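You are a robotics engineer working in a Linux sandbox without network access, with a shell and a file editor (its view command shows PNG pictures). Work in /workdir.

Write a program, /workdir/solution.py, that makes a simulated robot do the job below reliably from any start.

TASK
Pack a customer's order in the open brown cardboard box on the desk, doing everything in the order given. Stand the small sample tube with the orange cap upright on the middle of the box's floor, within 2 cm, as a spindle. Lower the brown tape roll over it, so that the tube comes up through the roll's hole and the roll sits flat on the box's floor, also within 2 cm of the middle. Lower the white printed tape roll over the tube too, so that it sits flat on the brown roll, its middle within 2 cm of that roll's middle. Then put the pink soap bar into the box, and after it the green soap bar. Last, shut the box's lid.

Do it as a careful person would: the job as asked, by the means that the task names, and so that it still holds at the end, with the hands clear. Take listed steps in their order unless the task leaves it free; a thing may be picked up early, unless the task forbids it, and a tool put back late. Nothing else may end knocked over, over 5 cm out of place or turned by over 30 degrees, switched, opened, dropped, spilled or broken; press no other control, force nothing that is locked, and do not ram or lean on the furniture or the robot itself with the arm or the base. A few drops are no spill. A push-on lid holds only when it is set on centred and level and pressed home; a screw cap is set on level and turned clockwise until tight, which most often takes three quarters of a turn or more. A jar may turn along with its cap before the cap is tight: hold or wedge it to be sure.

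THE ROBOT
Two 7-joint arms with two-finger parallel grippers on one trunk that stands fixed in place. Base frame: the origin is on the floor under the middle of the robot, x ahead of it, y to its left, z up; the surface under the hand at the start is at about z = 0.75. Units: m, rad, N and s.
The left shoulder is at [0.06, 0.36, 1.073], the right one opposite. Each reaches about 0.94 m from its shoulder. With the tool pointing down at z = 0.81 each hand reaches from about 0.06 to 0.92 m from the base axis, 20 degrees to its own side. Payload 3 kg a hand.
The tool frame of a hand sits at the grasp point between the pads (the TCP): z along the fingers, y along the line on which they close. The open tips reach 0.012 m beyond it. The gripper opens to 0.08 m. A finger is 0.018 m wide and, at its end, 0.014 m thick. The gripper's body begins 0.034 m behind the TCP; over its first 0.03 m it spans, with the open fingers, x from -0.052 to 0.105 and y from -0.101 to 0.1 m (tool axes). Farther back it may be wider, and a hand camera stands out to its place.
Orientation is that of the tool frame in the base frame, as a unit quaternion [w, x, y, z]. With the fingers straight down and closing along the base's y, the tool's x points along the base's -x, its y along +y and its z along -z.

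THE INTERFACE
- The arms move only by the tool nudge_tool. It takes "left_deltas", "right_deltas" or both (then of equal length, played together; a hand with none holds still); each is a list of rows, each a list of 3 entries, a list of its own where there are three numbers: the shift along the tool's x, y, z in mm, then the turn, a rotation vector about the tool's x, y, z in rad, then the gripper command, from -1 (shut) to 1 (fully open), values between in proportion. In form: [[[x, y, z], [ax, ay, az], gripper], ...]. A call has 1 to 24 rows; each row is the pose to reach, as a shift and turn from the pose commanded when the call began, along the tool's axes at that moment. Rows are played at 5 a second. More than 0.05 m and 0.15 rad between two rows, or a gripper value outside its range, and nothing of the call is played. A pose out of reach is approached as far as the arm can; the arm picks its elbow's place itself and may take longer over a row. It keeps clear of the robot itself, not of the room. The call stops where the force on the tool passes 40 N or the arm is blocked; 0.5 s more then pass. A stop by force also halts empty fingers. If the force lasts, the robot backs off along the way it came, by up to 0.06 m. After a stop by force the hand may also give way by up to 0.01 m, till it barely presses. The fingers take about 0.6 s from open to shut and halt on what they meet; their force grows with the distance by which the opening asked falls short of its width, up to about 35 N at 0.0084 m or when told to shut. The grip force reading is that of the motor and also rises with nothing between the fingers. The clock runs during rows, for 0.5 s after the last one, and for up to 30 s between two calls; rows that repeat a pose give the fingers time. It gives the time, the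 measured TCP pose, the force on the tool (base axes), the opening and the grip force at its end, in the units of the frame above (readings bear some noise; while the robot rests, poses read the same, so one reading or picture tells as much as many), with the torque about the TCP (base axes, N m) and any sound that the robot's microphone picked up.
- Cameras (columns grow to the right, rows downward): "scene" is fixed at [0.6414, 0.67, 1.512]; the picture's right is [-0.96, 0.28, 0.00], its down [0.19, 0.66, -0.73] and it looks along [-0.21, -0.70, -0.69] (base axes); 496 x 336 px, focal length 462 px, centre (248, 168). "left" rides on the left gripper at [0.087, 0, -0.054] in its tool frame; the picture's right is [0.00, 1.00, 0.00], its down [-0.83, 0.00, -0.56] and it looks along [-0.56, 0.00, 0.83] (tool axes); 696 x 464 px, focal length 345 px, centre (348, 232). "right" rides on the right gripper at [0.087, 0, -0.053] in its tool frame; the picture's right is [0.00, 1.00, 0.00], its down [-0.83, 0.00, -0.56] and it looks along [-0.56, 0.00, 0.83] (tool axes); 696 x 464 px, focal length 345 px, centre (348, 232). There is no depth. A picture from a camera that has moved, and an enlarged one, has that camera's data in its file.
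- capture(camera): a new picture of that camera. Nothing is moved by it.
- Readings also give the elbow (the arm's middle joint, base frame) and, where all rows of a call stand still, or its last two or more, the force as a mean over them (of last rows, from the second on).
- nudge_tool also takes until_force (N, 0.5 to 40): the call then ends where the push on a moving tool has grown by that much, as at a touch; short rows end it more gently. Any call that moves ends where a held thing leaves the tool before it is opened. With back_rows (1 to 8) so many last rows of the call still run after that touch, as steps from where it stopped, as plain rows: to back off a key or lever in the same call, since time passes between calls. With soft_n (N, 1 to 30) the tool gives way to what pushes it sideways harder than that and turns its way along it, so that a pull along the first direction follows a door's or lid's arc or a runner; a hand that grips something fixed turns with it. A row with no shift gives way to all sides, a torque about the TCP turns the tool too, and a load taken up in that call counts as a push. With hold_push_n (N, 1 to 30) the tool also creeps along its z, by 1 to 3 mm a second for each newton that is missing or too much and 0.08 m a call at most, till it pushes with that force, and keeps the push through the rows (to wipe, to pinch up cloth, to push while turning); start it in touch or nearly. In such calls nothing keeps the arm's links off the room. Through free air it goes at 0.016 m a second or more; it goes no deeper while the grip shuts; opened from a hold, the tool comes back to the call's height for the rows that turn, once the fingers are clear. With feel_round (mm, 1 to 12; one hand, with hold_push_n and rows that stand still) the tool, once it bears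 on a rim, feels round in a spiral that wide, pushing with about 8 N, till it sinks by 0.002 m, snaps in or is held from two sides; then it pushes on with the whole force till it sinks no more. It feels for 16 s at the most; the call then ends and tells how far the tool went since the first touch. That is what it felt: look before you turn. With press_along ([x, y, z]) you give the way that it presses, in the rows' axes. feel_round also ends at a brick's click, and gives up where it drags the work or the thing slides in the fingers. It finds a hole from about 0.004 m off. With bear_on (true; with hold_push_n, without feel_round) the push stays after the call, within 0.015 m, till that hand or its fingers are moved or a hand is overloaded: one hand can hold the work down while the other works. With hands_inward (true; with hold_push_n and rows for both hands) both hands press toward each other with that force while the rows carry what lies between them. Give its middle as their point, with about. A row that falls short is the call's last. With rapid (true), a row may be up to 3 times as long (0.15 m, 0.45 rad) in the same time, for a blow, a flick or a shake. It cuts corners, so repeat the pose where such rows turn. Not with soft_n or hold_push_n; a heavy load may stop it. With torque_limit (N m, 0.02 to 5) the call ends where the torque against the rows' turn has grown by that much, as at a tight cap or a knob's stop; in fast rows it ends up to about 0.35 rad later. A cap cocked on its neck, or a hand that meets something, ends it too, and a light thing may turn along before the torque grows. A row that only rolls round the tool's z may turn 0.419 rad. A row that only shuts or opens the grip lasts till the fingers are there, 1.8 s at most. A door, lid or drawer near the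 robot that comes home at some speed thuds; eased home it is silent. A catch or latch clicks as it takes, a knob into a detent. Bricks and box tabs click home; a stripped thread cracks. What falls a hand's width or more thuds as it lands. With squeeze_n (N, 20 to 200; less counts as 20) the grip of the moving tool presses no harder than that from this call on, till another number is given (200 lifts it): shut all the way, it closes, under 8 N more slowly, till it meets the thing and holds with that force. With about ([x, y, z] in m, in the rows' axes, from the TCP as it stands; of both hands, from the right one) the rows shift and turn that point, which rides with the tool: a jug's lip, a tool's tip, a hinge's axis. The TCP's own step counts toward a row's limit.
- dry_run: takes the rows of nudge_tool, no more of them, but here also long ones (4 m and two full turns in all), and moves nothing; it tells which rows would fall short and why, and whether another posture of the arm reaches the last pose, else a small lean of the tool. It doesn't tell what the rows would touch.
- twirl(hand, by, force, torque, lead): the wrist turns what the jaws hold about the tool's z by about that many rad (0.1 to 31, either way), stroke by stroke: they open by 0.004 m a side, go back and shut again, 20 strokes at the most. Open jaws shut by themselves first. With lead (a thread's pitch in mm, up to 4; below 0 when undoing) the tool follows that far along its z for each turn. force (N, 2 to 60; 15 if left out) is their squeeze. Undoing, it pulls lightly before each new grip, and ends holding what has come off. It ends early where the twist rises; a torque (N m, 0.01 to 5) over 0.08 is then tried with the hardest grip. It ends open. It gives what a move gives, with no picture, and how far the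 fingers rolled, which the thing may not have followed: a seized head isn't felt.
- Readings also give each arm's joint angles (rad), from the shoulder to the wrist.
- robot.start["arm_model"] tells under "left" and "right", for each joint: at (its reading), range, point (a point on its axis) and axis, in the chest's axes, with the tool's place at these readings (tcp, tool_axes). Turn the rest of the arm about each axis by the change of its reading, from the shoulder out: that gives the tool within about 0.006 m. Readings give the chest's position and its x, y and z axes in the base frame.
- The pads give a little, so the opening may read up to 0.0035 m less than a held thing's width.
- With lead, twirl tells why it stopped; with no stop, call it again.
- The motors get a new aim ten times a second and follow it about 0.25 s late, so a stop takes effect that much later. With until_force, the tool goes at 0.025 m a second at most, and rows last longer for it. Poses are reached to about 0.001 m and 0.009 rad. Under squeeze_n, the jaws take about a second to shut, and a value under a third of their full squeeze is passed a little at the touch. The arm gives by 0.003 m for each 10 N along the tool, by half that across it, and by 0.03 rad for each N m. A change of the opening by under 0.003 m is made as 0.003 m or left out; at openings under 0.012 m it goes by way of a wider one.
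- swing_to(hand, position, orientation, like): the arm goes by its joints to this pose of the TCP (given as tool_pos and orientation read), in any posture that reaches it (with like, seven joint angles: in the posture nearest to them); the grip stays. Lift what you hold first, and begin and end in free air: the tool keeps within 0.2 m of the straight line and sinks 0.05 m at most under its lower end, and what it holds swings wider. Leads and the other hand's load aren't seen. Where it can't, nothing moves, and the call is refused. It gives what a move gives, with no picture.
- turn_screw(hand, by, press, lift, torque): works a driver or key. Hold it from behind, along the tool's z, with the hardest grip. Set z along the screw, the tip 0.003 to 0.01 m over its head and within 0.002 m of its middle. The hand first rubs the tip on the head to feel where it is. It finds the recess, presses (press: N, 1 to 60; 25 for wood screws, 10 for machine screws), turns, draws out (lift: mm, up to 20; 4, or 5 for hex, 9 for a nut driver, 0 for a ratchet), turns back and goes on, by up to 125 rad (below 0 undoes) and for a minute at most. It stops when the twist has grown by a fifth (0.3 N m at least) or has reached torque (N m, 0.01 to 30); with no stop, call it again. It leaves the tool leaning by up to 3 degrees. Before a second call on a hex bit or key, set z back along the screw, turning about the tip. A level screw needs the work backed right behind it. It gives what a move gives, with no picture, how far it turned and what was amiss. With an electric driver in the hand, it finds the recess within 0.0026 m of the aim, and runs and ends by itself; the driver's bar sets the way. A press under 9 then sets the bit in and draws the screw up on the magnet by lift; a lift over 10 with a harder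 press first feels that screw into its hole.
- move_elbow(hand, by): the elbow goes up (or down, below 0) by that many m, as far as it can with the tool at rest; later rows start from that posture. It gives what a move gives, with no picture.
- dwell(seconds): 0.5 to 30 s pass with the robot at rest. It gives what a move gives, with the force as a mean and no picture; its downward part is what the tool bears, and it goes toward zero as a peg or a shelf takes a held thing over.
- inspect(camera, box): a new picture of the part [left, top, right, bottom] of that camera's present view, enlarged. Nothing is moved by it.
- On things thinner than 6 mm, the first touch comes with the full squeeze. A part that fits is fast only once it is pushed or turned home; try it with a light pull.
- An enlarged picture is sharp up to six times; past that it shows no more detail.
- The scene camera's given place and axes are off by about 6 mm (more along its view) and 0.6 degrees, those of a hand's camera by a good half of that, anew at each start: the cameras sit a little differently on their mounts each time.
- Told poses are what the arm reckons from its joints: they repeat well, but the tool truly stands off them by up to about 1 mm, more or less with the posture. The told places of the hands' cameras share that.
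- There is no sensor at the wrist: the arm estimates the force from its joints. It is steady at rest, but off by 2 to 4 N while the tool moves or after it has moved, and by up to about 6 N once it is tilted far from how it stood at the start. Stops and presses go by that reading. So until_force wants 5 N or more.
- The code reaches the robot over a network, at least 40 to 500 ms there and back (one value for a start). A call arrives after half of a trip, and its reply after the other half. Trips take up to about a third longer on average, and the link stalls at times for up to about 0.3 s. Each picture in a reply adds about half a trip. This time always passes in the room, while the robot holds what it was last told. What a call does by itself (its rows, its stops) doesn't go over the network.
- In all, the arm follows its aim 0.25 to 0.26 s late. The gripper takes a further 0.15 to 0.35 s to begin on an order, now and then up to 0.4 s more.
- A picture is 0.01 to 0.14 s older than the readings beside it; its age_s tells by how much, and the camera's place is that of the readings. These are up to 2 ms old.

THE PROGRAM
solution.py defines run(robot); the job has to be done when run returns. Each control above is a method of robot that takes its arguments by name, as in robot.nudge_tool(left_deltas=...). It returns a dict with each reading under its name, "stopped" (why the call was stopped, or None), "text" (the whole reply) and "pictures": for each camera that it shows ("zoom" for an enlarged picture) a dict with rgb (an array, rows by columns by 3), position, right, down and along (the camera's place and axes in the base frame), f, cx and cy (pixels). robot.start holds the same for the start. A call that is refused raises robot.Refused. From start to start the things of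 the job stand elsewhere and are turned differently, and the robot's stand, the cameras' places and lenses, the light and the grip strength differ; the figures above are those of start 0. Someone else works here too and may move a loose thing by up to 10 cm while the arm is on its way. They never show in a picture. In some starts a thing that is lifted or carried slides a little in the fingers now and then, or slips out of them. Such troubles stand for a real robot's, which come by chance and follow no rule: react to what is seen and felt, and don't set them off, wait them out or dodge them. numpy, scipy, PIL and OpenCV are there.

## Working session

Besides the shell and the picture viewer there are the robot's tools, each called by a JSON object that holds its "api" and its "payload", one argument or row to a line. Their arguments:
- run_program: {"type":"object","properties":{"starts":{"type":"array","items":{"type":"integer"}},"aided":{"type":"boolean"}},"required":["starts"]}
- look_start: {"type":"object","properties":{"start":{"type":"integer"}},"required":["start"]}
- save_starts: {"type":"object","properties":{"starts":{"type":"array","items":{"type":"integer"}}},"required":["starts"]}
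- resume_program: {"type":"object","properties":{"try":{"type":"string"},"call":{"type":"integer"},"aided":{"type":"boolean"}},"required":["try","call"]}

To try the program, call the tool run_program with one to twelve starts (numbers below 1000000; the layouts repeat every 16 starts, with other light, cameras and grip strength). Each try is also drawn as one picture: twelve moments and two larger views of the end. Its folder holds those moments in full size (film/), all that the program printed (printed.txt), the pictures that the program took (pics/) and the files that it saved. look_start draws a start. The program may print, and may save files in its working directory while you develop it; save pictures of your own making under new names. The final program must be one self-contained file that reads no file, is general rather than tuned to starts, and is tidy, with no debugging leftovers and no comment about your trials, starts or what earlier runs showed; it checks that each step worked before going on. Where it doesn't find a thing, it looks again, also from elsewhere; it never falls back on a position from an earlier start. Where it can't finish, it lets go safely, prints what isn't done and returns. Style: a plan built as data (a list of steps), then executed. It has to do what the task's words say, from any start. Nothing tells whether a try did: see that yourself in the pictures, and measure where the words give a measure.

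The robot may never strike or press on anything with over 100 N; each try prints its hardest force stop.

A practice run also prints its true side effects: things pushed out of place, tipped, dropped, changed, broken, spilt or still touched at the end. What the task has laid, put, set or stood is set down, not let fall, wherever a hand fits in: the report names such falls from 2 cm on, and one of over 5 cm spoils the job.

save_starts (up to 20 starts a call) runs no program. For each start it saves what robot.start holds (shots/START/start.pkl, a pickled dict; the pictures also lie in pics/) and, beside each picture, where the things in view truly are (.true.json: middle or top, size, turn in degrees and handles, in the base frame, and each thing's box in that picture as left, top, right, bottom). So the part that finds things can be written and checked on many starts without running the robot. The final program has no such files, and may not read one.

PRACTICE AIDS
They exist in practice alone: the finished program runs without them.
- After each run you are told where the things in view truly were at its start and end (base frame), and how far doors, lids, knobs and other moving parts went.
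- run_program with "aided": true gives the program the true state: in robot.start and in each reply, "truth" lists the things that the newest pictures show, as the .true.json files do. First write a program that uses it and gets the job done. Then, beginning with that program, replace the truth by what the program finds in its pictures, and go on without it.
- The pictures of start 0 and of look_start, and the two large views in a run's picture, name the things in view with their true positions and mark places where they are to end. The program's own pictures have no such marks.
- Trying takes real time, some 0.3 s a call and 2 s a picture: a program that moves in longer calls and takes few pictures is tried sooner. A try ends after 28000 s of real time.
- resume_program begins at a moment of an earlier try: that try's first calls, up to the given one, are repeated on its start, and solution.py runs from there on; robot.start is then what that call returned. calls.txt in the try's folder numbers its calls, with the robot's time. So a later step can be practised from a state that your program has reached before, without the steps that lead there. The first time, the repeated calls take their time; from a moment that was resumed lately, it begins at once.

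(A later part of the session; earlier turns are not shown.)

```bash
cd /workdir && sed -n 1,520p solution.py
```

```text
"""Pack an order: tube, two tape rolls over it, two soap bars, then shut the lid.

Things are found by fitting their outlines to the edges in the hand cameras' pictures.
The rolls are held from inside their holes, so that the hand stays over the middle of the
box. The hand does not fit down beside the rolls, so each soap bar is first stood on its
end and then lowered by its top. Lengths are in m, angles in degrees.
"""
from contextlib import suppress
from dataclasses import dataclass, replace
from itertools import combinations_with_replacement, product

import cv2
import numpy as np
from scipy.ndimage import maximum_filter1d
from scipy.optimize import least_squares
from scipy.spatial import cKDTree
from scipy.spatial.transform import Rotation

DESK = 0.75
BOX_HALF = np.array([0.085, 0.142])  # across the box (x, away from the hinge) and along it
BOX_HEIGHT = 0.113
CARD = 0.004
FLOOR = DESK + CARD
RIM = DESK + BOX_HEIGHT
LID_OPEN = 120.0
LID_LENGTH = 0.17
TAB_LENGTH = 0.02
TUBE_RADIUS, TUBE_LENGTH, CAP_LENGTH = 0.0145, 0.075, 0.013
ROLL_RADIUS, CORE_RADIUS, HOLE_RADIUS, ROLL_HEIGHT = 0.058, 0.038, 0.0353, 0.048
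SOAP_HALF = np.array([0.038, 0.026, 0.012])
WIDE_OPEN = 0.08
DESK_AREA = np.array([[0.15, -0.24], [0.85, 0.65]])
UP = np.array([0.0, 0.0, 1.0])


# ---------------------------------------------------------------- geometry

def turn(axis, angle):
    cos, sin = np.cos(np.radians(angle)), np.sin(np.radians(angle))
    return np.roll([[1.0, 0.0, 0.0], [0.0, cos, -sin], [0.0, sin, cos]], "xyz".index(axis), (0, 1))


def heading(yaw):
    return np.array([np.cos(np.radians(yaw)), np.sin(np.radians(yaw)), 0.0])


def bearing(vector):
    return np.degrees(np.arctan2(vector[1], vector[0]))


def wrap(angle, middle=0.0):
    return (angle - middle + 180.0) % 360.0 - 180.0 + middle


def apart(a, b):
    """Level distance between two points."""
    return float(np.linalg.norm(np.asarray(a)[:2] - np.asarray(b)[:2]))


def circle(radius, z, count=24):
    angles = np.linspace(0, 2 * np.pi, count, endpoint=False)
    return np.c_[radius * np.cos(angles), radius * np.sin(angles), np.full(count, z)]


def rectangle(half, z):
    return np.array([[sx * half[0], sy * half[1], z] for sx, sy in ((1, 1), (-1, 1), (-1, -1), (1, -1))])


def rounded_bar(half, corner=0.007, bevel=0.003):
    points = []
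    for z, inset in ((half[2], bevel), (half[2] - bevel, 0.0)):
        for middle in rectangle(half[:2] - corner, 0.0):
            points += [middle + circle(corner - inset, side * z, 12) for side in (1, -1)]
    return np.vstack(points)


def block(low, high, step=0.006):
    """Points on the faces of a block."""
    ticks = [np.linspace(a, b, int(np.ceil((b - a) / step)) + 1) for a, b in zip(low, high)]
    points = np.stack(np.meshgrid(*ticks, indexing="ij"), -1).reshape(-1, 3)
    return points[(np.isclose(points, low) | np.isclose(points, high)).any(1)]


def along_loop(corners, measure, count):
    """Evenly spread points and tangents on a closed line; measure gives its corners' spacing."""
    lengths = np.linalg.norm(np.roll(measure, -1, 0) - measure, axis=1) + 1e-9
    starts = np.r_[0.0, np.cumsum(lengths)]
    at = (np.arange(count) + 0.5) / count * starts[-1]
    side = np.searchsorted(starts, at) - 1
    chord = (np.roll(corners, -1, 0) - corners)[side]
    points = corners[side] + chord * ((at - starts[side]) / lengths[side])[:, None]
    return points, chord / (np.linalg.norm(chord, axis=1, keepdims=True) + 1e-12)


# ---------------------------------------------------------------- pictures

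class View:
    """A picture with its camera, its edges, and the parts that the hand hides."""

    def __init__(self, picture, offset=None, hidden=()):
        self.told = picture
        self.focal = picture["f"]
        self.centre = np.array([picture["cx"], picture["cy"]]) - 0.5
        self.mount(np.zeros(6) if offset is None else offset)
        logs = np.log(picture["rgb"].astype(np.float32) + 10.0)
        red, green, blue = logs[..., 0], logs[..., 1], logs[..., 2]
        self.size = np.array(red.shape[::-1])
        # Desk, paper and card all lie on a line from grey to brown. Warmth runs along that
        # line; tint runs across it, from green to pink.
        self.warmth = cv2.GaussianBlur(red - blue, (0, 0), 2.0)
        self.tint = cv2.GaussianBlur(red - green - 0.75 * (green - blue), (0, 0), 2.5)
        self.light = cv2.GaussianBlur(logs.max(2), (0, 0), 2.0)
        self.light -= np.percentile(self.light, 65)
        self.clear = np.ones(red.shape, np.uint8)
        for points in hidden:
            pixels = self.project(points[self.depth(points) > 0.02]).astype(np.int32)
            cv2.fillConvexPoly(self.clear, cv2.convexHull(pixels), 0)
        self.clear = cv2.erode(self.clear, np.ones((25, 25), np.uint8))
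        self._find_edges([cv2.GaussianBlur(logs.mean(2), (0, 0), 0.9), 1.5 * self.warmth, 3.0 * self.tint])

    def mount(self, offset):
        """Correct the told camera by a shift and a turn along its own axes."""
        axes = np.array([self.told[key] for key in ("right", "down", "along")], float)
        self.position = np.asarray(self.told["position"]) + offset[:3] @ axes
        self.axes = Rotation.from_rotvec(offset[3:]).as_matrix().T @ axes

    def _find_edges(self, layers):
        slopes = [(cv2.Scharr(layer, cv2.CV_32F, 1, 0) / 32, cv2.Scharr(layer, cv2.CV_32F, 0, 1) / 32)
                  for layer in layers]
        cos2 = sum(gx * gx - gy * gy for gx, gy in slopes)
        sin2 = sum(2 * gx * gy for gx, gy in slopes)
        cos2, sin2 = cv2.GaussianBlur(cos2, (0, 0), 0.7), cv2.GaussianBlur(sin2, (0, 0), 0.7)
        strength = np.sqrt(np.hypot(cos2, sin2))
        angle = 0.5 * np.arctan2(sin2, cos2)
        nx, ny = np.cos(angle), np.sin(angle)
        rows, columns = np.indices(strength.shape, dtype=np.float32)
        before, after = (cv2.remap(strength, columns + s * nx, rows + s * ny, cv2.INTER_LINEAR,
                                   borderMode=cv2.BORDER_REPLICATE) for s in (-1, 1))
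        least = max(0.004, 2.0 * float(np.percentile(strength, 35)))
        ridge = (strength > before) & (strength >= after) & (strength > least) & (self.clear > 0)
        before, peak, after = before[ridge], strength[ridge], after[ridge]
        shift = 0.5 * (before - after) / (before - 2 * peak + after)
        self.normals = np.c_[nx[ridge], ny[ridge]]
        self.edges = np.c_[columns[ridge], rows[ridge]] + shift[:, None] * self.normals
        self.weights = np.r_[np.clip(peak / (2.0 * least), 0, 1), 0.0]
        self._trees = {}

    def depth(self, points):
        return (points - self.position) @ self.axes[2]

    def project(self, points):
        local = (points - self.position) @ self.axes.T
        return local[..., :2] / np.maximum(local[..., 2:], 1e-3) * self.focal + self.centre

    def _lookup(self, layer, pixels):
        index = np.clip(np.rint(pixels), 0, self.size - 1).astype(int)
        return layer[index[..., 1], index[..., 0]]

    def sample(self, layer, points):
        return self._lookup(layer, self.project(points))

    def shows(self, points):
        pixels = self.project(points)
        inside = ((pixels > 3) & (pixels < self.size - 4)).all(-1)
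        return inside & (self._lookup(self.clear, pixels) > 0)

    def covers(self, hull, points, margin):
        """Which of the points lie behind a convex thing, or within margin pixels of its outline."""
        outline = cv2.convexHull(self.project(hull).astype(np.float32))
        return np.array([cv2.pointPolygonTest(outline, pixel, True) > -margin
                         for pixel in self.project(points).tolist()], bool)

    def match(self, points, tangents, slack):
        """For each point of an outline: how well an edge bears it out (0 to 1), and which edge.

        slack is the miss, in pixels, that still counts; the edge's direction counts too."""
        slack = 1.3 ** np.rint(np.log(slack) / np.log(1.3))

        def keys(pixels, normals):
            nx, ny = normals[..., 0], normals[..., 1]
            return np.concatenate([pixels / slack, 1.6 * np.stack([nx * nx - ny * ny, 2 * nx * ny], -1)], -1)

        if slack not in self._trees:
            self._trees[slack] = cKDTree(keys(self.edges, self.normals), balanced_tree=False)
        pixels = self.project(points)
        way = self.project(points + 1e-3 * tangents) - pixels
        way /= np.linalg.norm(way, axis=-1, keepdims=True) + 1e-9
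        miss, index = self._trees[slack].query(keys(pixels, way[..., ::-1] * [1, -1]), distance_upper_bound=2.5)
        return np.exp(-0.5 * miss ** 2) * self.weights[index] * self.shows(points), index

    def support(self, points, tangents, slack):
        """The share of an outline that edges bear out; an outline mostly unseen scores low."""
        seen = np.maximum(self.shows(points).sum(-1), 0.5 * points.shape[-2])
        return self.match(points, tangents, slack)[0].sum(-1) / seen

    def misses(self, points, index):
        return ((self.project(points) - self.edges[index]) * self.normals[index]).sum(-1)


# ---------------------------------------------------------------- things

def around(view, layer, places, radius, count=8):
    return view.sample(layer, places[:, None] + circle(radius, 0.0, count))


def any_colour(view, places):
    return np.ones(len(places), bool)


def is_cap(view, places):
    """Whether places are warm, not dark, and unlike their surroundings; glare may pale the orange."""
    contrast = 0.0
    for layer, weight in ((view.warmth, 1.0), (view.light, 1.0), (view.tint, 3.0)):
        nearby = around(view, layer, places, 0.024, 12)
        contrast += weight * np.abs(nearby - view.sample(layer, places)[:, None])
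    warm = around(view, view.warmth, places, 0.005, 4).min(1) > 0.3
    return warm & (np.median(contrast, axis=1) > 0.12) & (view.sample(view.light, places) > -0.6)


def is_brown_ring(view, places):
    return np.median(around(view, view.warmth, places, 0.048, 12), axis=1) > 0.34


def is_pastel(view, places, least_tint):
    """How well places pass for marbled soap: bright, and in part pinker (below 0: greener) than their surroundings."""
    tints = np.hstack([around(view, view.tint, places, radius) for radius in (0.008, 0.018)])
    tints -= np.median(around(view, view.tint, places, 0.06, 16), axis=1, keepdims=True)
    light = around(view, view.light, places, 0.008).min(1)
    return (np.percentile(tints / least_tint, 80, axis=1) > 1) * (light > -0.6) * np.minimum(1.0, 1.1 + light)


@dataclass(frozen=True, eq=False)
class Kind:
    """What a thing looks like, in its own frame."""
    name: str
    hull: np.ndarray  # points whose convex hull is the thing
    loops: tuple  # sharp edges that show from above
    rests: dict  # how it may rest: name -> (turn, yaws to try)
    colour: object  # (view, points on its top) -> how well the colour fits there, 0 to 1
    slack: float = 0.004  # coarseness of the search
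    least_score: float = 0.42


def tube_kind():
    top, foot = CAP_LENGTH / 2, CAP_LENGTH / 2 - TUBE_LENGTH
    hull = np.vstack([circle(TUBE_RADIUS, top), circle(TUBE_RADIUS, -top),
                      circle(TUBE_RADIUS - 0.0013, foot + 0.004), circle(TUBE_RADIUS - 0.0045, foot)])
    rests = {"upright": (np.eye(3), [0]), "lying": (turn("y", 90), range(0, 360, 6))}
    return Kind("tube", hull, (circle(TUBE_RADIUS - 0.0003, top),), rests, is_cap)


def roll_kind(name, colour):
    top = ROLL_HEIGHT / 2
    hull = np.vstack([circle(ROLL_RADIUS, top), circle(ROLL_RADIUS, -top)])
    loops = tuple(circle(radius, top, 48) for radius in (ROLL_RADIUS - 0.0003, CORE_RADIUS, HOLE_RADIUS))
    return Kind(name, hull, loops, {"upright": (np.eye(3), [0])}, colour)


def soap_kind(name, colour):
    yaws = range(0, 180, 9)
    rests = {"lying": (np.eye(3), yaws), "on edge": (turn("x", 90), yaws), "upright": (turn("y", -90), yaws)}
    return Kind(name, rounded_bar(SOAP_HALF), (), rests, colour)


TUBE = tube_kind()
BROWN_ROLL = roll_kind("brown tape roll", is_brown_ring)
WHITE_ROLL = roll_kind("white tape roll", lambda view, places: ~is_brown_ring(view, places))
PINK_SOAP = soap_kind("pink soap bar", lambda view, places: is_pastel(view, places, 0.025))
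GREEN_SOAP = soap_kind("green soap bar", lambda view, places: is_pastel(view, places, -0.04))
BOX = Kind("box", np.vstack([rectangle(BOX_HALF, 0.0), rectangle(BOX_HALF, BOX_HEIGHT)]),
           (rectangle(BOX_HALF, BOX_HEIGHT), rectangle(BOX_HALF - CARD, BOX_HEIGHT), rectangle(BOX_HALF - CARD, CARD)),
           {"upright": (np.eye(3), range(-30, 31, 3))},
           any_colour, slack=0.007, least_score=0.36)
ROLLS, SOAPS = (BROWN_ROLL, WHITE_ROLL), (PINK_SOAP, GREEN_SOAP)
GOODS = (TUBE, *ROLLS, *SOAPS)


@dataclass(frozen=True, eq=False)
class Thing:
    """A thing at rest on a level surface."""
    kind: Kind
    rest: str
    xy: np.ndarray
    yaw: float
    level: float = DESK
    score: float = 0.0

    @property
    def axes(self):
        return turn("z", self.yaw) @ self.kind.rests[self.rest][0]

    @property
    def position(self):
        return np.r_[self.xy, self.level - (self.kind.hull @ self.kind.rests[self.rest][0][2]).min()]

    @property
    def hull(self):
        return self.kind.hull @ self.axes.T + self.position

    @property
    def top(self):
        return self.hull[:, 2].max()

    @property
    def middle(self):
        return self.hull[:, :2].mean(0)

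    def turned(self, by):
        """The same thing, turned about its middle."""
        other = replace(self, yaw=self.yaw + by)
        return replace(other, xy=self.xy + self.middle - other.middle)

    def solids(self):
        """Convex pieces that make up the thing; the box has four walls and an open lid."""
        if self.kind is not BOX:
            return [self.hull]
        outer, inner = (loop @ self.axes.T + self.position for loop in BOX.loops[:2])
        walls = [np.array([outer[i - 1], outer[i], inner[i - 1], inner[i]]) for i in range(4)]
        radii = np.linspace(0.0, LID_LENGTH + TAB_LENGTH, 25)
        return walls + [np.array([lid_point(self, LID_OPEN, radius, side * BOX_HALF[1]) for radius in pair
                                  for side in (1, -1)]) for pair in zip(radii, radii[1:])]

    def local(self, x, y, z):
        """The point at height z that lies x along the thing's heading and y to the left of it."""
        return np.r_[self.xy, z] + x * heading(self.yaw) + y * heading(self.yaw + 90)

    def outline(self, view, count):
        """Points and tangents of the edges that the thing shows to a camera."""
        axes, position = self.axes, self.position
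        lines = []
        if axes[2, 2] > 0.9:
            for loop in self.kind.loops:
                loop = loop @ axes.T + position
                lines.append(along_loop(loop, loop, count))
        if self.kind is not BOX:
            hull = self.kind.hull @ axes.T + position
            pixels = view.project(hull).astype(np.float32)
            ring = cv2.convexHull(pixels, returnPoints=False)[:, 0]
            lines.append(along_loop(hull[ring], pixels[ring], count))
        return tuple(np.vstack(part) for part in zip(*lines))


def lid_point(box, angle, radius, along, behind=0.0):
    """A point of the lid when it is open by angle, or one behind its outer face."""
    out, _, up = turn("y", -angle) @ [radius, 0.0, behind]
    return box.local(out - BOX_HALF[0], along, RIM + up)


def pixel_size(view, thing):
    return max(view.depth(np.r_[thing.xy, thing.top]), 0.05) / view.focal


def refine(view, thing, rises=False, play=0.8):
    """Slide and turn a thing until its outline lies on the picture's edges, and score it.

    With rises, its height is fitted too. play scales how far off it may be at first."""
    fine = max(1.2, 0.0007 / pixel_size(view, thing))
    turns = len(thing.kind.rests[thing.rest][1]) > 1
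    for slack in np.geomspace(max(play * thing.kind.slack / pixel_size(view, thing), fine), fine, 9):
        points, tangents = thing.outline(view, 72)
        weights, index = view.match(points, tangents, slack)
        used = weights > 0.05
        if used.sum() < 12:
            return replace(thing, score=0.0)
        points, index, root = points[used], index[used], np.sqrt(weights[used])
        misses = view.misses(points, index)
        ways = (heading(0), heading(90), UP * rises, np.cross(UP, points - thing.position) * 10.0 * turns)
        slopes = np.stack([view.misses(points + 1e-4 * way, index) - misses for way in ways], 1)
        slopes *= root[:, None] / 1e-4
        step = np.linalg.solve(slopes.T @ slopes + 1e5 * np.eye(4), -slopes.T @ (misses * root))
        thing = replace(thing, xy=thing.xy + step[:2], level=thing.level + step[2],
                        yaw=thing.yaw + np.degrees(10.0 * step[3]))
    points, tangents = thing.outline(view, 72)
    score = view.support(points, tangents, fine)
    if turns and thing.kind is not BOX:  # plain shapes must be borne out all round
        parts = np.where(view.shows(points), view.match(points, tangents, fine)[0], 0.25)
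        score = np.sort(sum(np.roll(parts, shift) for shift in range(12)) / 12)[:48].mean()
    return replace(thing, score=float(score))


def likeness(view, thing):
    """How well the colours fit a thing in its place; a lying tube also shows its pale label."""
    top = np.r_[thing.xy, thing.top]
    if thing.kind is TUBE and thing.rest == "lying":
        cap, label = view.sample(view.warmth, np.array([top, top - 0.03 * heading(thing.yaw)]))
        if label > 0.7 * cap:
            return 0.0
    return thing.kind.colour(view, top[None])[0]


def search(view, kind, middle, reach, level=DESK, rests=None, by_colour=True):
    """The best fit of a kind of thing within reach of a point, or None."""
    step = 1.3 * kind.slack
    ticks = np.arange(-round(reach / step), round(reach / step) + 1) * step
    cells = np.stack(np.meshgrid(ticks, ticks), -1).reshape(-1, 2)
    cells = cells[np.linalg.norm(cells, axis=1) <= reach] + np.asarray(middle)[:2]
    cells = cells[((cells > DESK_AREA[0]) & (cells < DESK_AREA[1])).all(1)]
    fits = []
    for rest in rests or kind.rests:
        top = Thing(kind, rest, np.zeros(2), 0.0, level).top
        places = np.c_[cells, np.full(len(cells), top)]
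        places = places[view.shows(places) | (kind is BOX)]
        if by_colour and len(places):
            places = places[kind.colour(view, places) > 0]
        places = places[:, :2]
        tiles, member = np.unique(np.floor(places / (8 * step)), axis=0, return_inverse=True)
        guesses = []
        for tile in range(len(tiles)):
            group = places[member.ravel() == tile]
            shifts = np.c_[group - group.mean(0), np.zeros(len(group))]
            for yaw in kind.rests[rest][1]:
                thing = Thing(kind, rest, group.mean(0), yaw, level)
                points, tangents = thing.outline(view, 24)
                scores = view.support(points + shifts[:, None], tangents, kind.slack / pixel_size(view, thing))
                guesses += [replace(thing, xy=group[i], score=scores[i]) for i in np.argsort(-scores)[:2]]
        fits += [refine(view, guess) for guess in sorted(guesses, key=lambda guess: -guess.score)[:10]]
    if kind is BOX and fits:  # the rim's inner and outer edges are easily taken for each other
        best = max(fits, key=lambda fit: fit.score)
        fits += [refine(view, replace(best, xy=best.xy + CARD * heading(yaw)[:2]), play=0.2)
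                 for yaw in range(0, 360, 90)]
    if by_colour:
        fits = [replace(fit, score=fit.score * likeness(view, fit)) for fit in fits]
    return max(fits, key=lambda fit: fit.score, default=None)


# Straight edges of one finger in the tool frame, in mm; y counts from the pad's face.
FINGER_EDGES = np.array([
    [(7.3, 12.9, 10.5), (6.5, 1.0, 10.8)], [(8.9, 9.3, 8.0), (9.0, 9.4, -5.8)],
    [(8.7, 14.4, 7.9), (8.7, 14.6, -5.8)], [(7.8, 8.0, -6.3), (-8.9, 8.3, -6.0)],
    [(-9.0, 8.4, -5.7), (-8.8, 0.4, -5.6)], [(-9.1, 0.4, -5.7), (-9.1, 0.3, 0.7)],
    [(9.0, 15.7, -6.2), (10.4, 22.3, -18.3)]]) / 1000


def calibrate(picture, tcp, axes):
    """How a hand's camera truly sits, from where it shows the open fingers; None if it doesn't."""
    view = View(picture)
    starts, chords = FINGER_EDGES[:, 0] + [0, WIDE_OPEN / 2, 0], FINGER_EDGES[:, 1] - FINGER_EDGES[:, 0]
    points = np.vstack([starts + share * chords for share in np.linspace(0.1, 0.9, 12)])
    tangents = np.tile(chords / np.linalg.norm(chords, axis=1, keepdims=True), (12, 1))
    points, tangents = (np.r_[part, part * [1, -1, 1]] @ axes.T for part in (points, tangents))
    points += tcp
    ticks = np.arange(-13, 14) * 0.001
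    shifts = np.stack(np.meshgrid(ticks, ticks, ticks), -1).reshape(-1, 3)
    shifts = shifts[np.linalg.norm(shifts, axis=1) < 0.0135] * [1, 1, 1.7]
    scores = view.support(points[::3] - (shifts @ view.axes)[:, None], tangents[::3], 3.0)
    offset = np.r_[shifts[scores.argmax()], 0.0, 0.0, 0.0]
    spread = np.r_[0.002, 0.002, [0.0045] * 4]

    def misses(values, used, index):
        view.mount(values)
        return np.r_[4.0 * values / spread, view.misses(points[used], index[used])]

    for slack in (3.0, 2.0, 1.5, 1.2):
        view.mount(offset)
        weights, index = view.match(points, tangents, slack)
        offset = least_squares(misses, offset, x_scale=spread, loss="soft_l1", args=(weights > 0.2, index)).x
    return offset if view.support(points, tangents, 1.2) > 0.6 else None


# ---------------------------------------------------------------- hands

class Trouble(Exception):
    """Something did not go as planned; the step may be tried again."""


class Blocked(Trouble):
    """The arm or its load met something; the next try should take another way."""


class Slipped(Trouble):
    """The load fell; wherever it landed, it should be taken up and set down properly."""


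@dataclass(frozen=True, eq=False)
class Pose:
    """A pose of the tool. At yaw 0 its camera is on the robot's side; tilt raises the camera."""
    position: np.ndarray
    yaw: float
    tilt: float = 0.0

    @property
    def axes(self):
        return turn("z", self.yaw) @ turn("y", 180.0 + self.tilt)

    def shifted(self, by):
        return replace(self, position=self.position + by)

    def raised(self, by):
        return self.shifted(by * UP)

    def carry(self, points):
        return points @ self.axes.T + self.position

    def is_near(self, other, distance, angle):
        return (apart(self.position, other.position) < distance and abs(wrap(self.yaw - other.yaw)) < angle
                and abs(self.tilt - other.tilt) < 2.0)


CAMERA_PLACE, CAMERA_VIEW = np.array([0.087, 0.0, -0.054]), np.array([-0.56, 0.0, 0.83])
LINK_RADIUS = 0.06
WRIST_BULGE = 0.075  # by how much the forearm stands out to one side of the wrist
HAND_BODY = np.vstack([
    block((-0.02, -0.1, -0.1), (0.02, 0.1, -0.034)),
    block((-0.052, -0.018, -0.082), (-0.02, 0.018, -0.046)),
    block((0.02, -0.02, -0.1), (0.08, 0.02, -0.062)),
    block((-0.013, -0.02, -0.013), (0.013, 0.02, 0.013)) @ turn("y", -34).T + [0.0885, 0.0, -0.065],
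    block((-0.06, -0.06, -0.26), (0.06, 0.06, -0.1), 0.012)])
FINGER_WIDTH = 0.018
FINGER = np.vstack([block((-FINGER_WIDTH / 2, 0.0, -0.006), (FINGER_WIDTH / 2, 0.0146, 0.012)),
                    block((-0.0105, 0.008, -0.034), (0.0105, 0.026, -0.012))])


def fingers(opening):
    finger = FINGER + [0.0, opening / 2, 0.0]
    return [finger, finger * [1, -1, 1]]


@dataclass(frozen=True)
class Jaws:
    """Openings for one way of holding a thing."""
```

{"api": "run_program", "payload": {
  "starts": [112,113,114,115,116,117,118,119,120,121,122,123]
}}

```text
start 112: the program ran to its end; ended at 397 s after 186 calls; force stops 0; side effects: none; picture: runs/033_start112/film.png
truly, at the start (base frame, m): emulsion sample tube middle [0.667, 0.027, 0.788], turned 167.0 degrees; brown tape roll middle [0.513, -0.053, 0.774], turned -69.0 degrees; printed tape roll middle [0.502, 0.195, 0.774], turned 122.0 degrees; unstamped soap bar middle [0.69, 0.119, 0.762], turned 119.0 degrees; toner box middle [0.288, -0.098, 0.806], turned 92.0 degrees; unstamped soap bar middle [0.71, -0.086, 0.762], turned 162.0 degrees; toner box lid middle [0.157, -0.102, 0.94], turned to 120.0 degrees (shut 0.0, open 130.0)
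truly, at the end (base frame, m): toner box middle [0.288, -0.098, 0.806], turned 92.0 degrees; toner box lid middle [0.293, -0.098, 0.865], turned to -0.0 degrees (shut 0.0, open 130.0); large white wrapping sheet middle [0.622, 0.455, 0.75], its own corners [[0.766, 0.07, 0.75], [0.837, 0.806, 0.75], [0.478, 0.841, 0.751], [0.408, 0.104, 0.75]], 100% lying open
truly, parts that move: toner box lid turns from 0 (shut) to 130 (open) degrees: 120 at the start, -0 to 120 on the way, -0 at the end
Done: stand the tube on the middle of the box's floor.
Done: lower the brown tape roll over the tube.
Done: lower the white tape roll onto the brown one.
Done: put the pink soap bar into the box.
Trouble with 'put the green soap bar into the box': the green soap bar slipped out of the fingers.
Done: put the green soap bar into the box.
Done: see that the box stands in its place.
Done: shut the lid.

start 113: the program ran to its end; ended at 445 s after 184 calls; force stops 0; side effects: none; picture: runs/033_start113/film.png
truly, at the start (base frame, m): emulsion sample tube middle [0.486, 0.077, 0.788], turned -59.0 degrees; brown tape roll middle [0.527, -0.077, 0.774], turned 46.0 degrees; printed tape roll middle [0.523, 0.227, 0.774], turned -76.0 degrees; unstamped soap bar middle [0.675, 0.102, 0.762], turned -152.0 degrees; toner box middle [0.288, -0.098, 0.806], turned 92.0 degrees; unstamped soap bar middle [0.679, -0.086, 0.762], turned -2.0 degrees; toner box lid middle [0.157, -0.102, 0.94], turned to 120.0 degrees (shut 0.0, open 130.0)
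truly, at the end (base frame, m): toner box middle [0.288, -0.098, 0.806], turned 92.0 degrees; toner box lid middle [0.293, -0.098, 0.865], turned to -0.0 degrees (shut 0.0, open 130.0); large white wrapping sheet middle [0.622, 0.455, 0.75], its own corners [[0.766, 0.07, 0.75], [0.837, 0.806, 0.75], [0.478, 0.841, 0.751], [0.407, 0.104, 0.75]], 100% lying open
truly, parts that move: toner box lid turns from 0 (shut) to 130 (open) degrees: 120 at the start, -0 to 120.1 on the way, -0 at the end
Trouble with 'stand the tube on the middle of the box's floor': the tube slipped out of the fingers.
Done: stand the tube on the middle of the box's floor.
Done: lower the brown tape roll over the tube.
Done: lower the white tape roll onto the brown one.
Done: put the pink soap bar into the box.
Done: put the green soap bar into the box.
Done: see that the box stands in its place.
Done: shut the lid.

start 114: the program ran to its end; ended at 676 s after 251 calls; force stops 0; side effects: test tube tipped; picture: runs/033_start114/film.png
truly, at the start (base frame, m): emulsion sample tube middle [0.457, 0.075, 0.788], turned 124.0 degrees; brown tape roll middle [0.629, -0.08, 0.774], turned 2.0 degrees; printed tape roll middle [0.496, 0.195, 0.774], turned 176.0 degrees; unstamped soap bar middle [0.729, 0.145, 0.762], turned 2.0 degrees; toner box middle [0.288, -0.098, 0.806], turned 92.0 degrees; unstamped soap bar middle [0.745, -0.089, 0.762], turned 112.0 degrees; toner box lid middle [0.157, -0.102, 0.94], turned to 120.0 degrees (shut 0.0, open 130.0)
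truly, at the end (base frame, m): emulsion sample tube middle [0.328, -0.043, 0.768], turned 151.0 degrees; toner box top [0.288, -0.098, 0.754], turned 92.0 degrees; brown tape roll middle [0.629, -0.08, 0.774], turned 2.0 degrees; printed tape roll middle [0.496, 0.195, 0.774], turned 176.0 degrees; unstamped soap bar middle [0.729, 0.145, 0.762], turned 2.0 degrees; toner box middle [0.288, -0.098, 0.806], turned 92.0 degrees; unstamped soap bar middle [0.745, -0.089, 0.762], turned 112.0 degrees; toner box lid middle [0.157, -0.102, 0.94], turned to 120.0 degrees (shut 0.0, open 130.0); large white wrapping sheet middle [0.622, 0.455, 0.75], its own corners [[0.766, 0.069, 0.75], [0.837, 0.806, 0.75], [0.478, 0.84, 0.751], [0.407, 0.104, 0.75]], 100% lying open
truly, parts that move: toner box lid turns from 0 (shut) to 130 (open) degrees: 120 at the start, 120 to 120 on the way, 120 at the end; top desk pedestal drawer slides from 0 (shut) to 425 (open) mm: 0 at the start, 0 to 0 on the way, 0 at the end
Trouble with 'stand the tube on the middle of the box's floor': the tube slipped out of the fingers.
Trouble with 'stand the tube on the middle of the box's floor': no hand can get at the tube.
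Trouble with 'stand the tube on the middle of the box's floor': no hand can get at the tube.
Trouble with 'stand the tube on the middle of the box's floor': no hand can get at the tube.
Trouble with 'stand the tube on the middle of the box's floor': the fingers missed the tube.
Trouble with 'stand the tube on the middle of the box's floor': no hand can get at the tube.
Trouble with 'stand the tube on the middle of the box's floor': the fingers missed the tube.
Trouble with 'stand the tube on the middle of the box's floor': no hand can get at the tube.
Not done: stand the tube on the middle of the box's floor.
Not done: lower the brown tape roll over the tube.
Not done: lower the white tape roll onto the brown one.
Not done: put the pink soap bar into the box.
Not done: put the green soap bar into the box.
Not done: see that the box stands in its place.
Not done: shut the lid.

start 115: the program ran to its end; ended at 370 s after 167 calls; force stops 0; side effects: none; picture: runs/033_start115/film.png
truly, at the start (base frame, m): emulsion sample tube middle [0.623, 0.071, 0.788], turned -80.0 degrees; toner box top [0.313, -0.032, 0.754], turned 90.0 degrees; brown tape roll middle [0.508, -0.048, 0.774], turned 173.0 degrees; printed tape roll middle [0.516, 0.296, 0.774], turned -20.0 degrees; unstamped soap bar middle [0.722, 0.086, 0.762], turned 122.0 degrees; toner box middle [0.313, -0.032, 0.806], turned 90.0 degrees; unstamped soap bar middle [0.701, -0.094, 0.762], turned 179.0 degrees; toner box lid middle [0.182, -0.032, 0.94], turned to 120.0 degrees (shut 0.0, open 130.0)
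truly, at the end (base frame, m): toner box middle [0.313, -0.032, 0.806], turned 90.0 degrees; unstamped soap bar middle [0.332, 0.066, 0.792], turned 0.0 degrees; toner box lid middle [0.318, -0.032, 0.865], turned to -0.0 degrees (shut 0.0, open 130.0); large white wrapping sheet middle [0.622, 0.455, 0.75], its own corners [[0.766, 0.07, 0.75], [0.836, 0.806, 0.75], [0.478, 0.841, 0.751], [0.407, 0.104, 0.75]], 100% lying open
truly, parts that move: toner box lid turns from 0 (shut) to 130 (open) degrees: 120 at the start, -0 to 120.1 on the way, -0 at the end
Done: stand the tube on the middle of the box's floor.
Done: lower the brown tape roll over the tube.
Done: lower the white tape roll onto the brown one.
Done: put the pink soap bar into the box.
Done: put the green soap bar into the box.
Done: see that the box stands in its place.
Done: shut the lid.

start 116: the program ran to its end; ended at 370 s after 164 calls; force stops 0; side effects: none; picture: runs/033_start116/film.png
truly, at the start (base frame, m): emulsion sample tube middle [0.559, 0.042, 0.788], turned 135.0 degrees; toner box top [0.349, -0.142, 0.754], turned 93.0 degrees; brown tape roll middle [0.535, -0.092, 0.774], turned 72.0 degrees; printed tape roll middle [0.533, 0.176, 0.774], turned -78.0 degrees; unstamped soap bar middle [0.731, 0.146, 0.762], turned 168.0 degrees; toner box middle [0.349, -0.142, 0.806], turned 93.0 degrees; unstamped soap bar middle [0.712, -0.11, 0.762], turned 73.0 degrees; toner box lid middle [0.218, -0.148, 0.94], turned to 120.0 degrees (shut 0.0, open 130.0)
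truly, at the end (base frame, m): toner box middle [0.349, -0.142, 0.806], turned 93.0 degrees; toner box lid middle [0.354, -0.142, 0.865], turned to -0.0 degrees (shut 0.0, open 130.0); large white wrapping sheet middle [0.622, 0.455, 0.75], its own corners [[0.766, 0.069, 0.75], [0.836, 0.806, 0.75], [0.478, 0.84, 0.751], [0.407, 0.104, 0.75]], 100% lying open
truly, parts that move: toner box lid turns from 0 (shut) to 130 (open) degrees: 120 at the start, -0 to 120.1 on the way, -0 at the end; top desk pedestal drawer slides from 0 (shut) to 425 (open) mm: 0 at the start, 0 to 0 on the way, 0 at the end; middle desk pedestal drawer slides from 0 (shut) to 425 (open) mm: 0 at the start, 0 to 0 on the way, 0 at the end
Done: stand the tube on the middle of the box's floor.
Done: lower the brown tape roll over the tube.
Done: lower the white tape roll onto the brown one.
Done: put the pink soap bar into the box.
Done: put the green soap bar into the box.
Done: see that the box stands in its place.
Done: shut the lid.

start 117: the program ran to its end; ended at 379 s after 173 calls; force stops 0; side effects: none; picture: runs/033_start117/film.png
truly, at the start (base frame, m): emulsion sample tube middle [0.469, -0.087, 0.788], turned -175.0 degrees; brown tape roll middle [0.58, -0.032, 0.774], turned 125.0 degrees; printed tape roll middle [0.51, 0.329, 0.774], turned -153.0 degrees; unstamped soap bar middle [0.726, 0.083, 0.762], turned 121.0 degrees; toner box middle [0.336, -0.139, 0.806], turned 93.0 degrees; unstamped soap bar middle [0.733, -0.032, 0.762], turned 46.0 degrees; toner box lid middle [0.205, -0.146, 0.94], turned to 120.0 degrees (shut 0.0, open 130.0)
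truly, at the end (base frame, m): toner box middle [0.336, -0.139, 0.806], turned 93.0 degrees; toner box lid middle [0.341, -0.139, 0.865], turned to -0.0 degrees (shut 0.0, open 130.0); large white wrapping sheet middle [0.622, 0.455, 0.75], its own corners [[0.766, 0.069, 0.75], [0.837, 0.806, 0.75], [0.478, 0.84, 0.751], [0.407, 0.104, 0.75]], 100% lying open
truly, parts that move: toner box lid turns from 0 (shut) to 130 (open) degrees: 120 at the start, -0 to 120.1 on the way, -0 at the end
Done: stand the tube on the middle of the box's floor.
Done: lower the brown tape roll over the tube.
Done: lower the white tape roll onto the brown one.
Done: put the pink soap bar into the box.
Done: put the green soap bar into the box.
Done: see that the box stands in its place.
Done: shut the lid.

start 118: the program ran to its end; ended at 421 s after 165 calls; force stops 0; side effects: none; picture: runs/033_start118/film.png
truly, at the start (base frame, m): emulsion sample tube middle [0.447, -0.019, 0.788], turned -106.0 degrees; brown tape roll middle [0.565, -0.033, 0.774], turned 30.0 degrees; printed tape roll middle [0.544, 0.261, 0.774], turned -14.0 degrees; unstamped soap bar middle [0.705, 0.079, 0.762], turned -93.0 degrees; toner box middle [0.288, -0.098, 0.806], turned 92.0 degrees; unstamped soap bar middle [0.707, -0.083, 0.762], turned 6.0 degrees; toner box lid middle [0.157, -0.102, 0.94], turned to 120.0 degrees (shut 0.0, open 130.0)
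truly, at the end (base frame, m): toner box middle [0.288, -0.098, 0.806], turned 92.0 degrees; toner box lid middle [0.293, -0.098, 0.865], turned to -0.0 degrees (shut 0.0, open 130.0); large white wrapping sheet middle [0.622, 0.455, 0.75], its own corners [[0.766, 0.069, 0.75], [0.837, 0.806, 0.75], [0.478, 0.84, 0.751], [0.407, 0.104, 0.75]], 100% lying open
truly, parts that move: toner box lid turns from 0 (shut) to 130 (open) degrees: 120 at the start, -0 to 120.1 on the way, -0 at the end
Done: stand the tube on the middle of the box's floor.
Done: lower the brown tape roll over the tube.
Done: lower the white tape roll onto the brown one.
Done: put the pink soap bar into the box.
Done: put the green soap bar into the box.
Done: see that the box stands in its place.
Done: shut the lid.

start 119: the program ran to its end; ended at 396 s after 166 calls; force stops 0; side effects: none; picture: runs/033_start119/film.png
truly, at the start (base frame, m): emulsion sample tube middle [0.575, 0.075, 0.788], turned -162.0 degrees; toner box top [0.317, -0.053, 0.754], turned 88.0 degrees; brown tape roll middle [0.57, -0.034, 0.774], turned 15.0 degrees; printed tape roll middle [0.526, 0.305, 0.774], turned -89.0 degrees; unstamped soap bar middle [0.713, 0.086, 0.762], turned 110.0 degrees; toner box middle [0.317, -0.053, 0.806], turned 88.0 degrees; unstamped soap bar middle [0.741, -0.047, 0.762], turned 59.0 degrees; toner box lid middle [0.186, -0.049, 0.94], turned to 120.0 degrees (shut 0.0, open 130.0)
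truly, at the end (base frame, m): emulsion sample tube middle [0.316, -0.053, 0.791], turned -102.0 degrees; brown tape roll middle [0.304, -0.054, 0.778], turned -24.0 degrees; printed tape roll middle [0.311, -0.052, 0.826], turned -72.0 degrees; unstamped soap bar middle [0.332, -0.151, 0.792], turned -4.0 degrees; toner box middle [0.314, -0.052, 0.806], turned 89.0 degrees; toner box lid middle [0.319, -0.052, 0.865], turned to -0.0 degrees (shut 0.0, open 130.0); large white wrapping sheet middle [0.622, 0.455, 0.75], its own corners [[0.766, 0.07, 0.75], [0.836, 0.807, 0.75], [0.478, 0.841, 0.751], [0.408, 0.104, 0.75]], 100% lying open
truly, parts that move: toner box lid turns from 0 (shut) to 130 (open) degrees: 120 at the start, -0 to 120.1 on the way, -0 at the end
Done: stand the tube on the middle of the box's floor.
Done: lower the brown tape roll over the tube.
Done: lower the white tape roll onto the brown one.
Done: put the pink soap bar into the box.
Done: put the green soap bar into the box.
Done: see that the box stands in its place.
Done: shut the lid.

start 120: the program ran to its end; ended at 421 s after 168 calls; force stops 0; side effects: none; picture: runs/033_start120/film.png
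truly, at the start (base frame, m): emulsion sample tube middle [0.556, 0.038, 0.788], turned -134.0 degrees; toner box top [0.288, -0.098, 0.754], turned 92.0 degrees; brown tape roll middle [0.522, -0.078, 0.774], turned 51.0 degrees; printed tape roll middle [0.517, 0.299, 0.774], turned -66.0 degrees; unstamped soap bar middle [0.687, 0.123, 0.762], turned -78.0 degrees; toner box middle [0.288, -0.098, 0.806], turned 92.0 degrees; unstamped soap bar middle [0.677, -0.073, 0.762], turned -45.0 degrees; toner box lid middle [0.157, -0.102, 0.94], turned to 120.0 degrees (shut 0.0, open 130.0)
truly, at the end (base frame, m): toner box middle [0.288, -0.098, 0.806], turned 92.0 degrees; toner box lid middle [0.292, -0.098, 0.865], turned to -0.0 degrees (shut 0.0, open 130.0); large white wrapping sheet middle [0.622, 0.455, 0.75], its own corners [[0.765, 0.069, 0.75], [0.837, 0.806, 0.75], [0.478, 0.841, 0.751], [0.407, 0.104, 0.75]], 100% lying open
truly, parts that move: toner box lid turns from 0 (shut) to 130 (open) degrees: 120 at the start, -0 to 120.1 on the way, -0 at the end
Done: stand the tube on the middle of the box's floor.
Done: lower the brown tape roll over the tube.
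Done: lower the white tape roll onto the brown one.
Done: put the pink soap bar into the box.
Done: put the green soap bar into the box.
Done: see that the box stands in its place.
Done: shut the lid.

start 121: the program ran to its end; ended at 347 s after 106 calls; force stops 0; side effects: test tube tipped; picture: runs/033_start121/film.png
truly, at the start (base frame, m): emulsion sample tube middle [0.454, -0.057, 0.788], turned 136.0 degrees; toner box top [0.311, -0.102, 0.754], turned 87.0 degrees; brown tape roll middle [0.572, -0.04, 0.774], turned 7.0 degrees; printed tape roll middle [0.548, 0.325, 0.774], turned -7.0 degrees; unstamped soap bar middle [0.546, 0.145, 0.762], turned 160.0 degrees; toner box middle [0.311, -0.102, 0.806], turned 87.0 degrees; unstamped soap bar middle [0.729, -0.089, 0.762], turned 126.0 degrees; toner box lid middle [0.18, -0.095, 0.94], turned to 120.0 degrees (shut 0.0, open 130.0)
truly, at the end (base frame, m): emulsion sample tube middle [0.324, -0.057, 0.768], turned 163.0 degrees; toner box top [0.311, -0.102, 0.754], turned 87.0 degrees; brown tape roll middle [0.572, -0.04, 0.774], turned 7.0 degrees; printed tape roll middle [0.548, 0.325, 0.774], turned -7.0 degrees; unstamped soap bar middle [0.546, 0.145, 0.762], turned 160.0 degrees; toner box middle [0.311, -0.102, 0.806], turned 87.0 degrees; unstamped soap bar middle [0.729, -0.089, 0.762], turned 126.0 degrees; toner box lid middle [0.18, -0.095, 0.94], turned to 120.0 degrees (shut 0.0, open 130.0); large white wrapping sheet middle [0.622, 0.455, 0.75], its own corners [[0.766, 0.069, 0.75], [0.837, 0.806, 0.75], [0.478, 0.841, 0.751], [0.407, 0.104, 0.75]], 100% lying open
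truly, parts that move: toner box lid turns from 0 (shut) to 130 (open) degrees: 120 at the start, 120 to 120 on the way, 120 at the end
Trouble with 'stand the tube on the middle of the box's floor': the tube slipped out of the fingers.
While putting it back, the tube slipped out of the fingers.
Trouble with 'stand the tube on the middle of the box's floor': the tube slipped out of the fingers.
Trouble with 'stand the tube on the middle of the box's floor': no hand can get at the tube.
Trouble with 'stand the tube on the middle of the box's floor': no hand can get at the tube.
Trouble with 'stand the tube on the middle of the box's floor': no hand can get at the tube.
Trouble with 'stand the tube on the middle of the box's floor': no hand can get at the tube.
Trouble with 'stand the tube on the middle of the box's floor': no hand can get at the tube.
Trouble with 'stand the tube on the middle of the box's floor': no hand can get at the tube.
Not done: stand the tube on the middle of the box's floor.
Not done: lower the brown tape roll over the tube.
Not done: lower the white tape roll onto the brown one.
Not done: put the pink soap bar into the box.
Not done: put the green soap bar into the box.
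Not done: see that the box stands in its place.
Not done: shut the lid.

start 122: the program ran to its end; ended at 376 s after 169 calls; force stops 0; side effects: none; picture: runs/033_start122/film.png
truly, at the start (base frame, m): emulsion sample tube middle [0.549, 0.054, 0.788], turned 18.0 degrees; brown tape roll middle [0.579, -0.085, 0.774], turned 83.0 degrees; printed tape roll middle [0.523, 0.264, 0.774], turned -93.0 degrees; unstamped soap bar middle [0.661, 0.113, 0.762], turned -166.0 degrees; toner box middle [0.288, -0.098, 0.806], turned 92.0 degrees; unstamped soap bar middle [0.706, -0.026, 0.762], turned -140.0 degrees; toner box lid middle [0.157, -0.102, 0.94], turned to 120.0 degrees (shut 0.0, open 130.0)
truly, at the end (base frame, m): toner box middle [0.288, -0.098, 0.806], turned 92.0 degrees; toner box lid middle [0.293, -0.098, 0.865], turned to -0.0 degrees (shut 0.0, open 130.0); large white wrapping sheet middle [0.622, 0.455, 0.75], its own corners [[0.766, 0.07, 0.75], [0.836, 0.806, 0.75], [0.478, 0.841, 0.751], [0.407, 0.104, 0.75]], 100% lying open
truly, parts that move: toner box lid turns from 0 (shut) to 130 (open) degrees: 120 at the start, -0 to 120 on the way, -0 at the end
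Done: stand the tube on the middle of the box's floor.
Done: lower the brown tape roll over the tube.
Done: lower the white tape roll onto the brown one.
Done: put the pink soap bar into the box.
Done: put the green soap bar into the box.
Done: see that the box stands in its place.
Done: shut the lid.

start 123: the program ran to its end; ended at 411 s after 168 calls; force stops 0; side effects: none; picture: runs/033_start123/film.png
truly, at the start (base frame, m): emulsion sample tube middle [0.605, 0.055, 0.788], turned -41.0 degrees; brown tape roll middle [0.479, -0.029, 0.774], turned -78.0 degrees; printed tape roll middle [0.518, 0.288, 0.774], turned -8.0 degrees; unstamped soap bar middle [0.566, 0.175, 0.762], turned -11.0 degrees; toner box middle [0.288, -0.098, 0.806], turned 92.0 degrees; unstamped soap bar middle [0.677, -0.094, 0.762], turned -62.0 degrees; toner box lid middle [0.157, -0.102, 0.94], turned to 120.0 degrees (shut 0.0, open 130.0)
truly, at the end (base frame, m): toner box middle [0.288, -0.098, 0.806], turned 92.0 degrees; toner box lid middle [0.293, -0.098, 0.865], turned to -0.0 degrees (shut 0.0, open 130.0); large white wrapping sheet middle [0.622, 0.456, 0.75], its own corners [[0.767, 0.071, 0.75], [0.836, 0.808, 0.75], [0.478, 0.842, 0.751], [0.409, 0.105, 0.75]], 100% lying open
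truly, parts that move: toner box lid turns from 0 (shut) to 130 (open) degrees: 120 at the start, -0 to 120.1 on the way, -0 at the end
Done: stand the tube on the middle of the box's floor.
Done: lower the brown tape roll over the tube.
Done: lower the white tape roll onto the brown one.
Done: put the pink soap bar into the box.
Done: put the green soap bar into the box.
Done: see that the box stands in its place.
Done: shut the lid.
```

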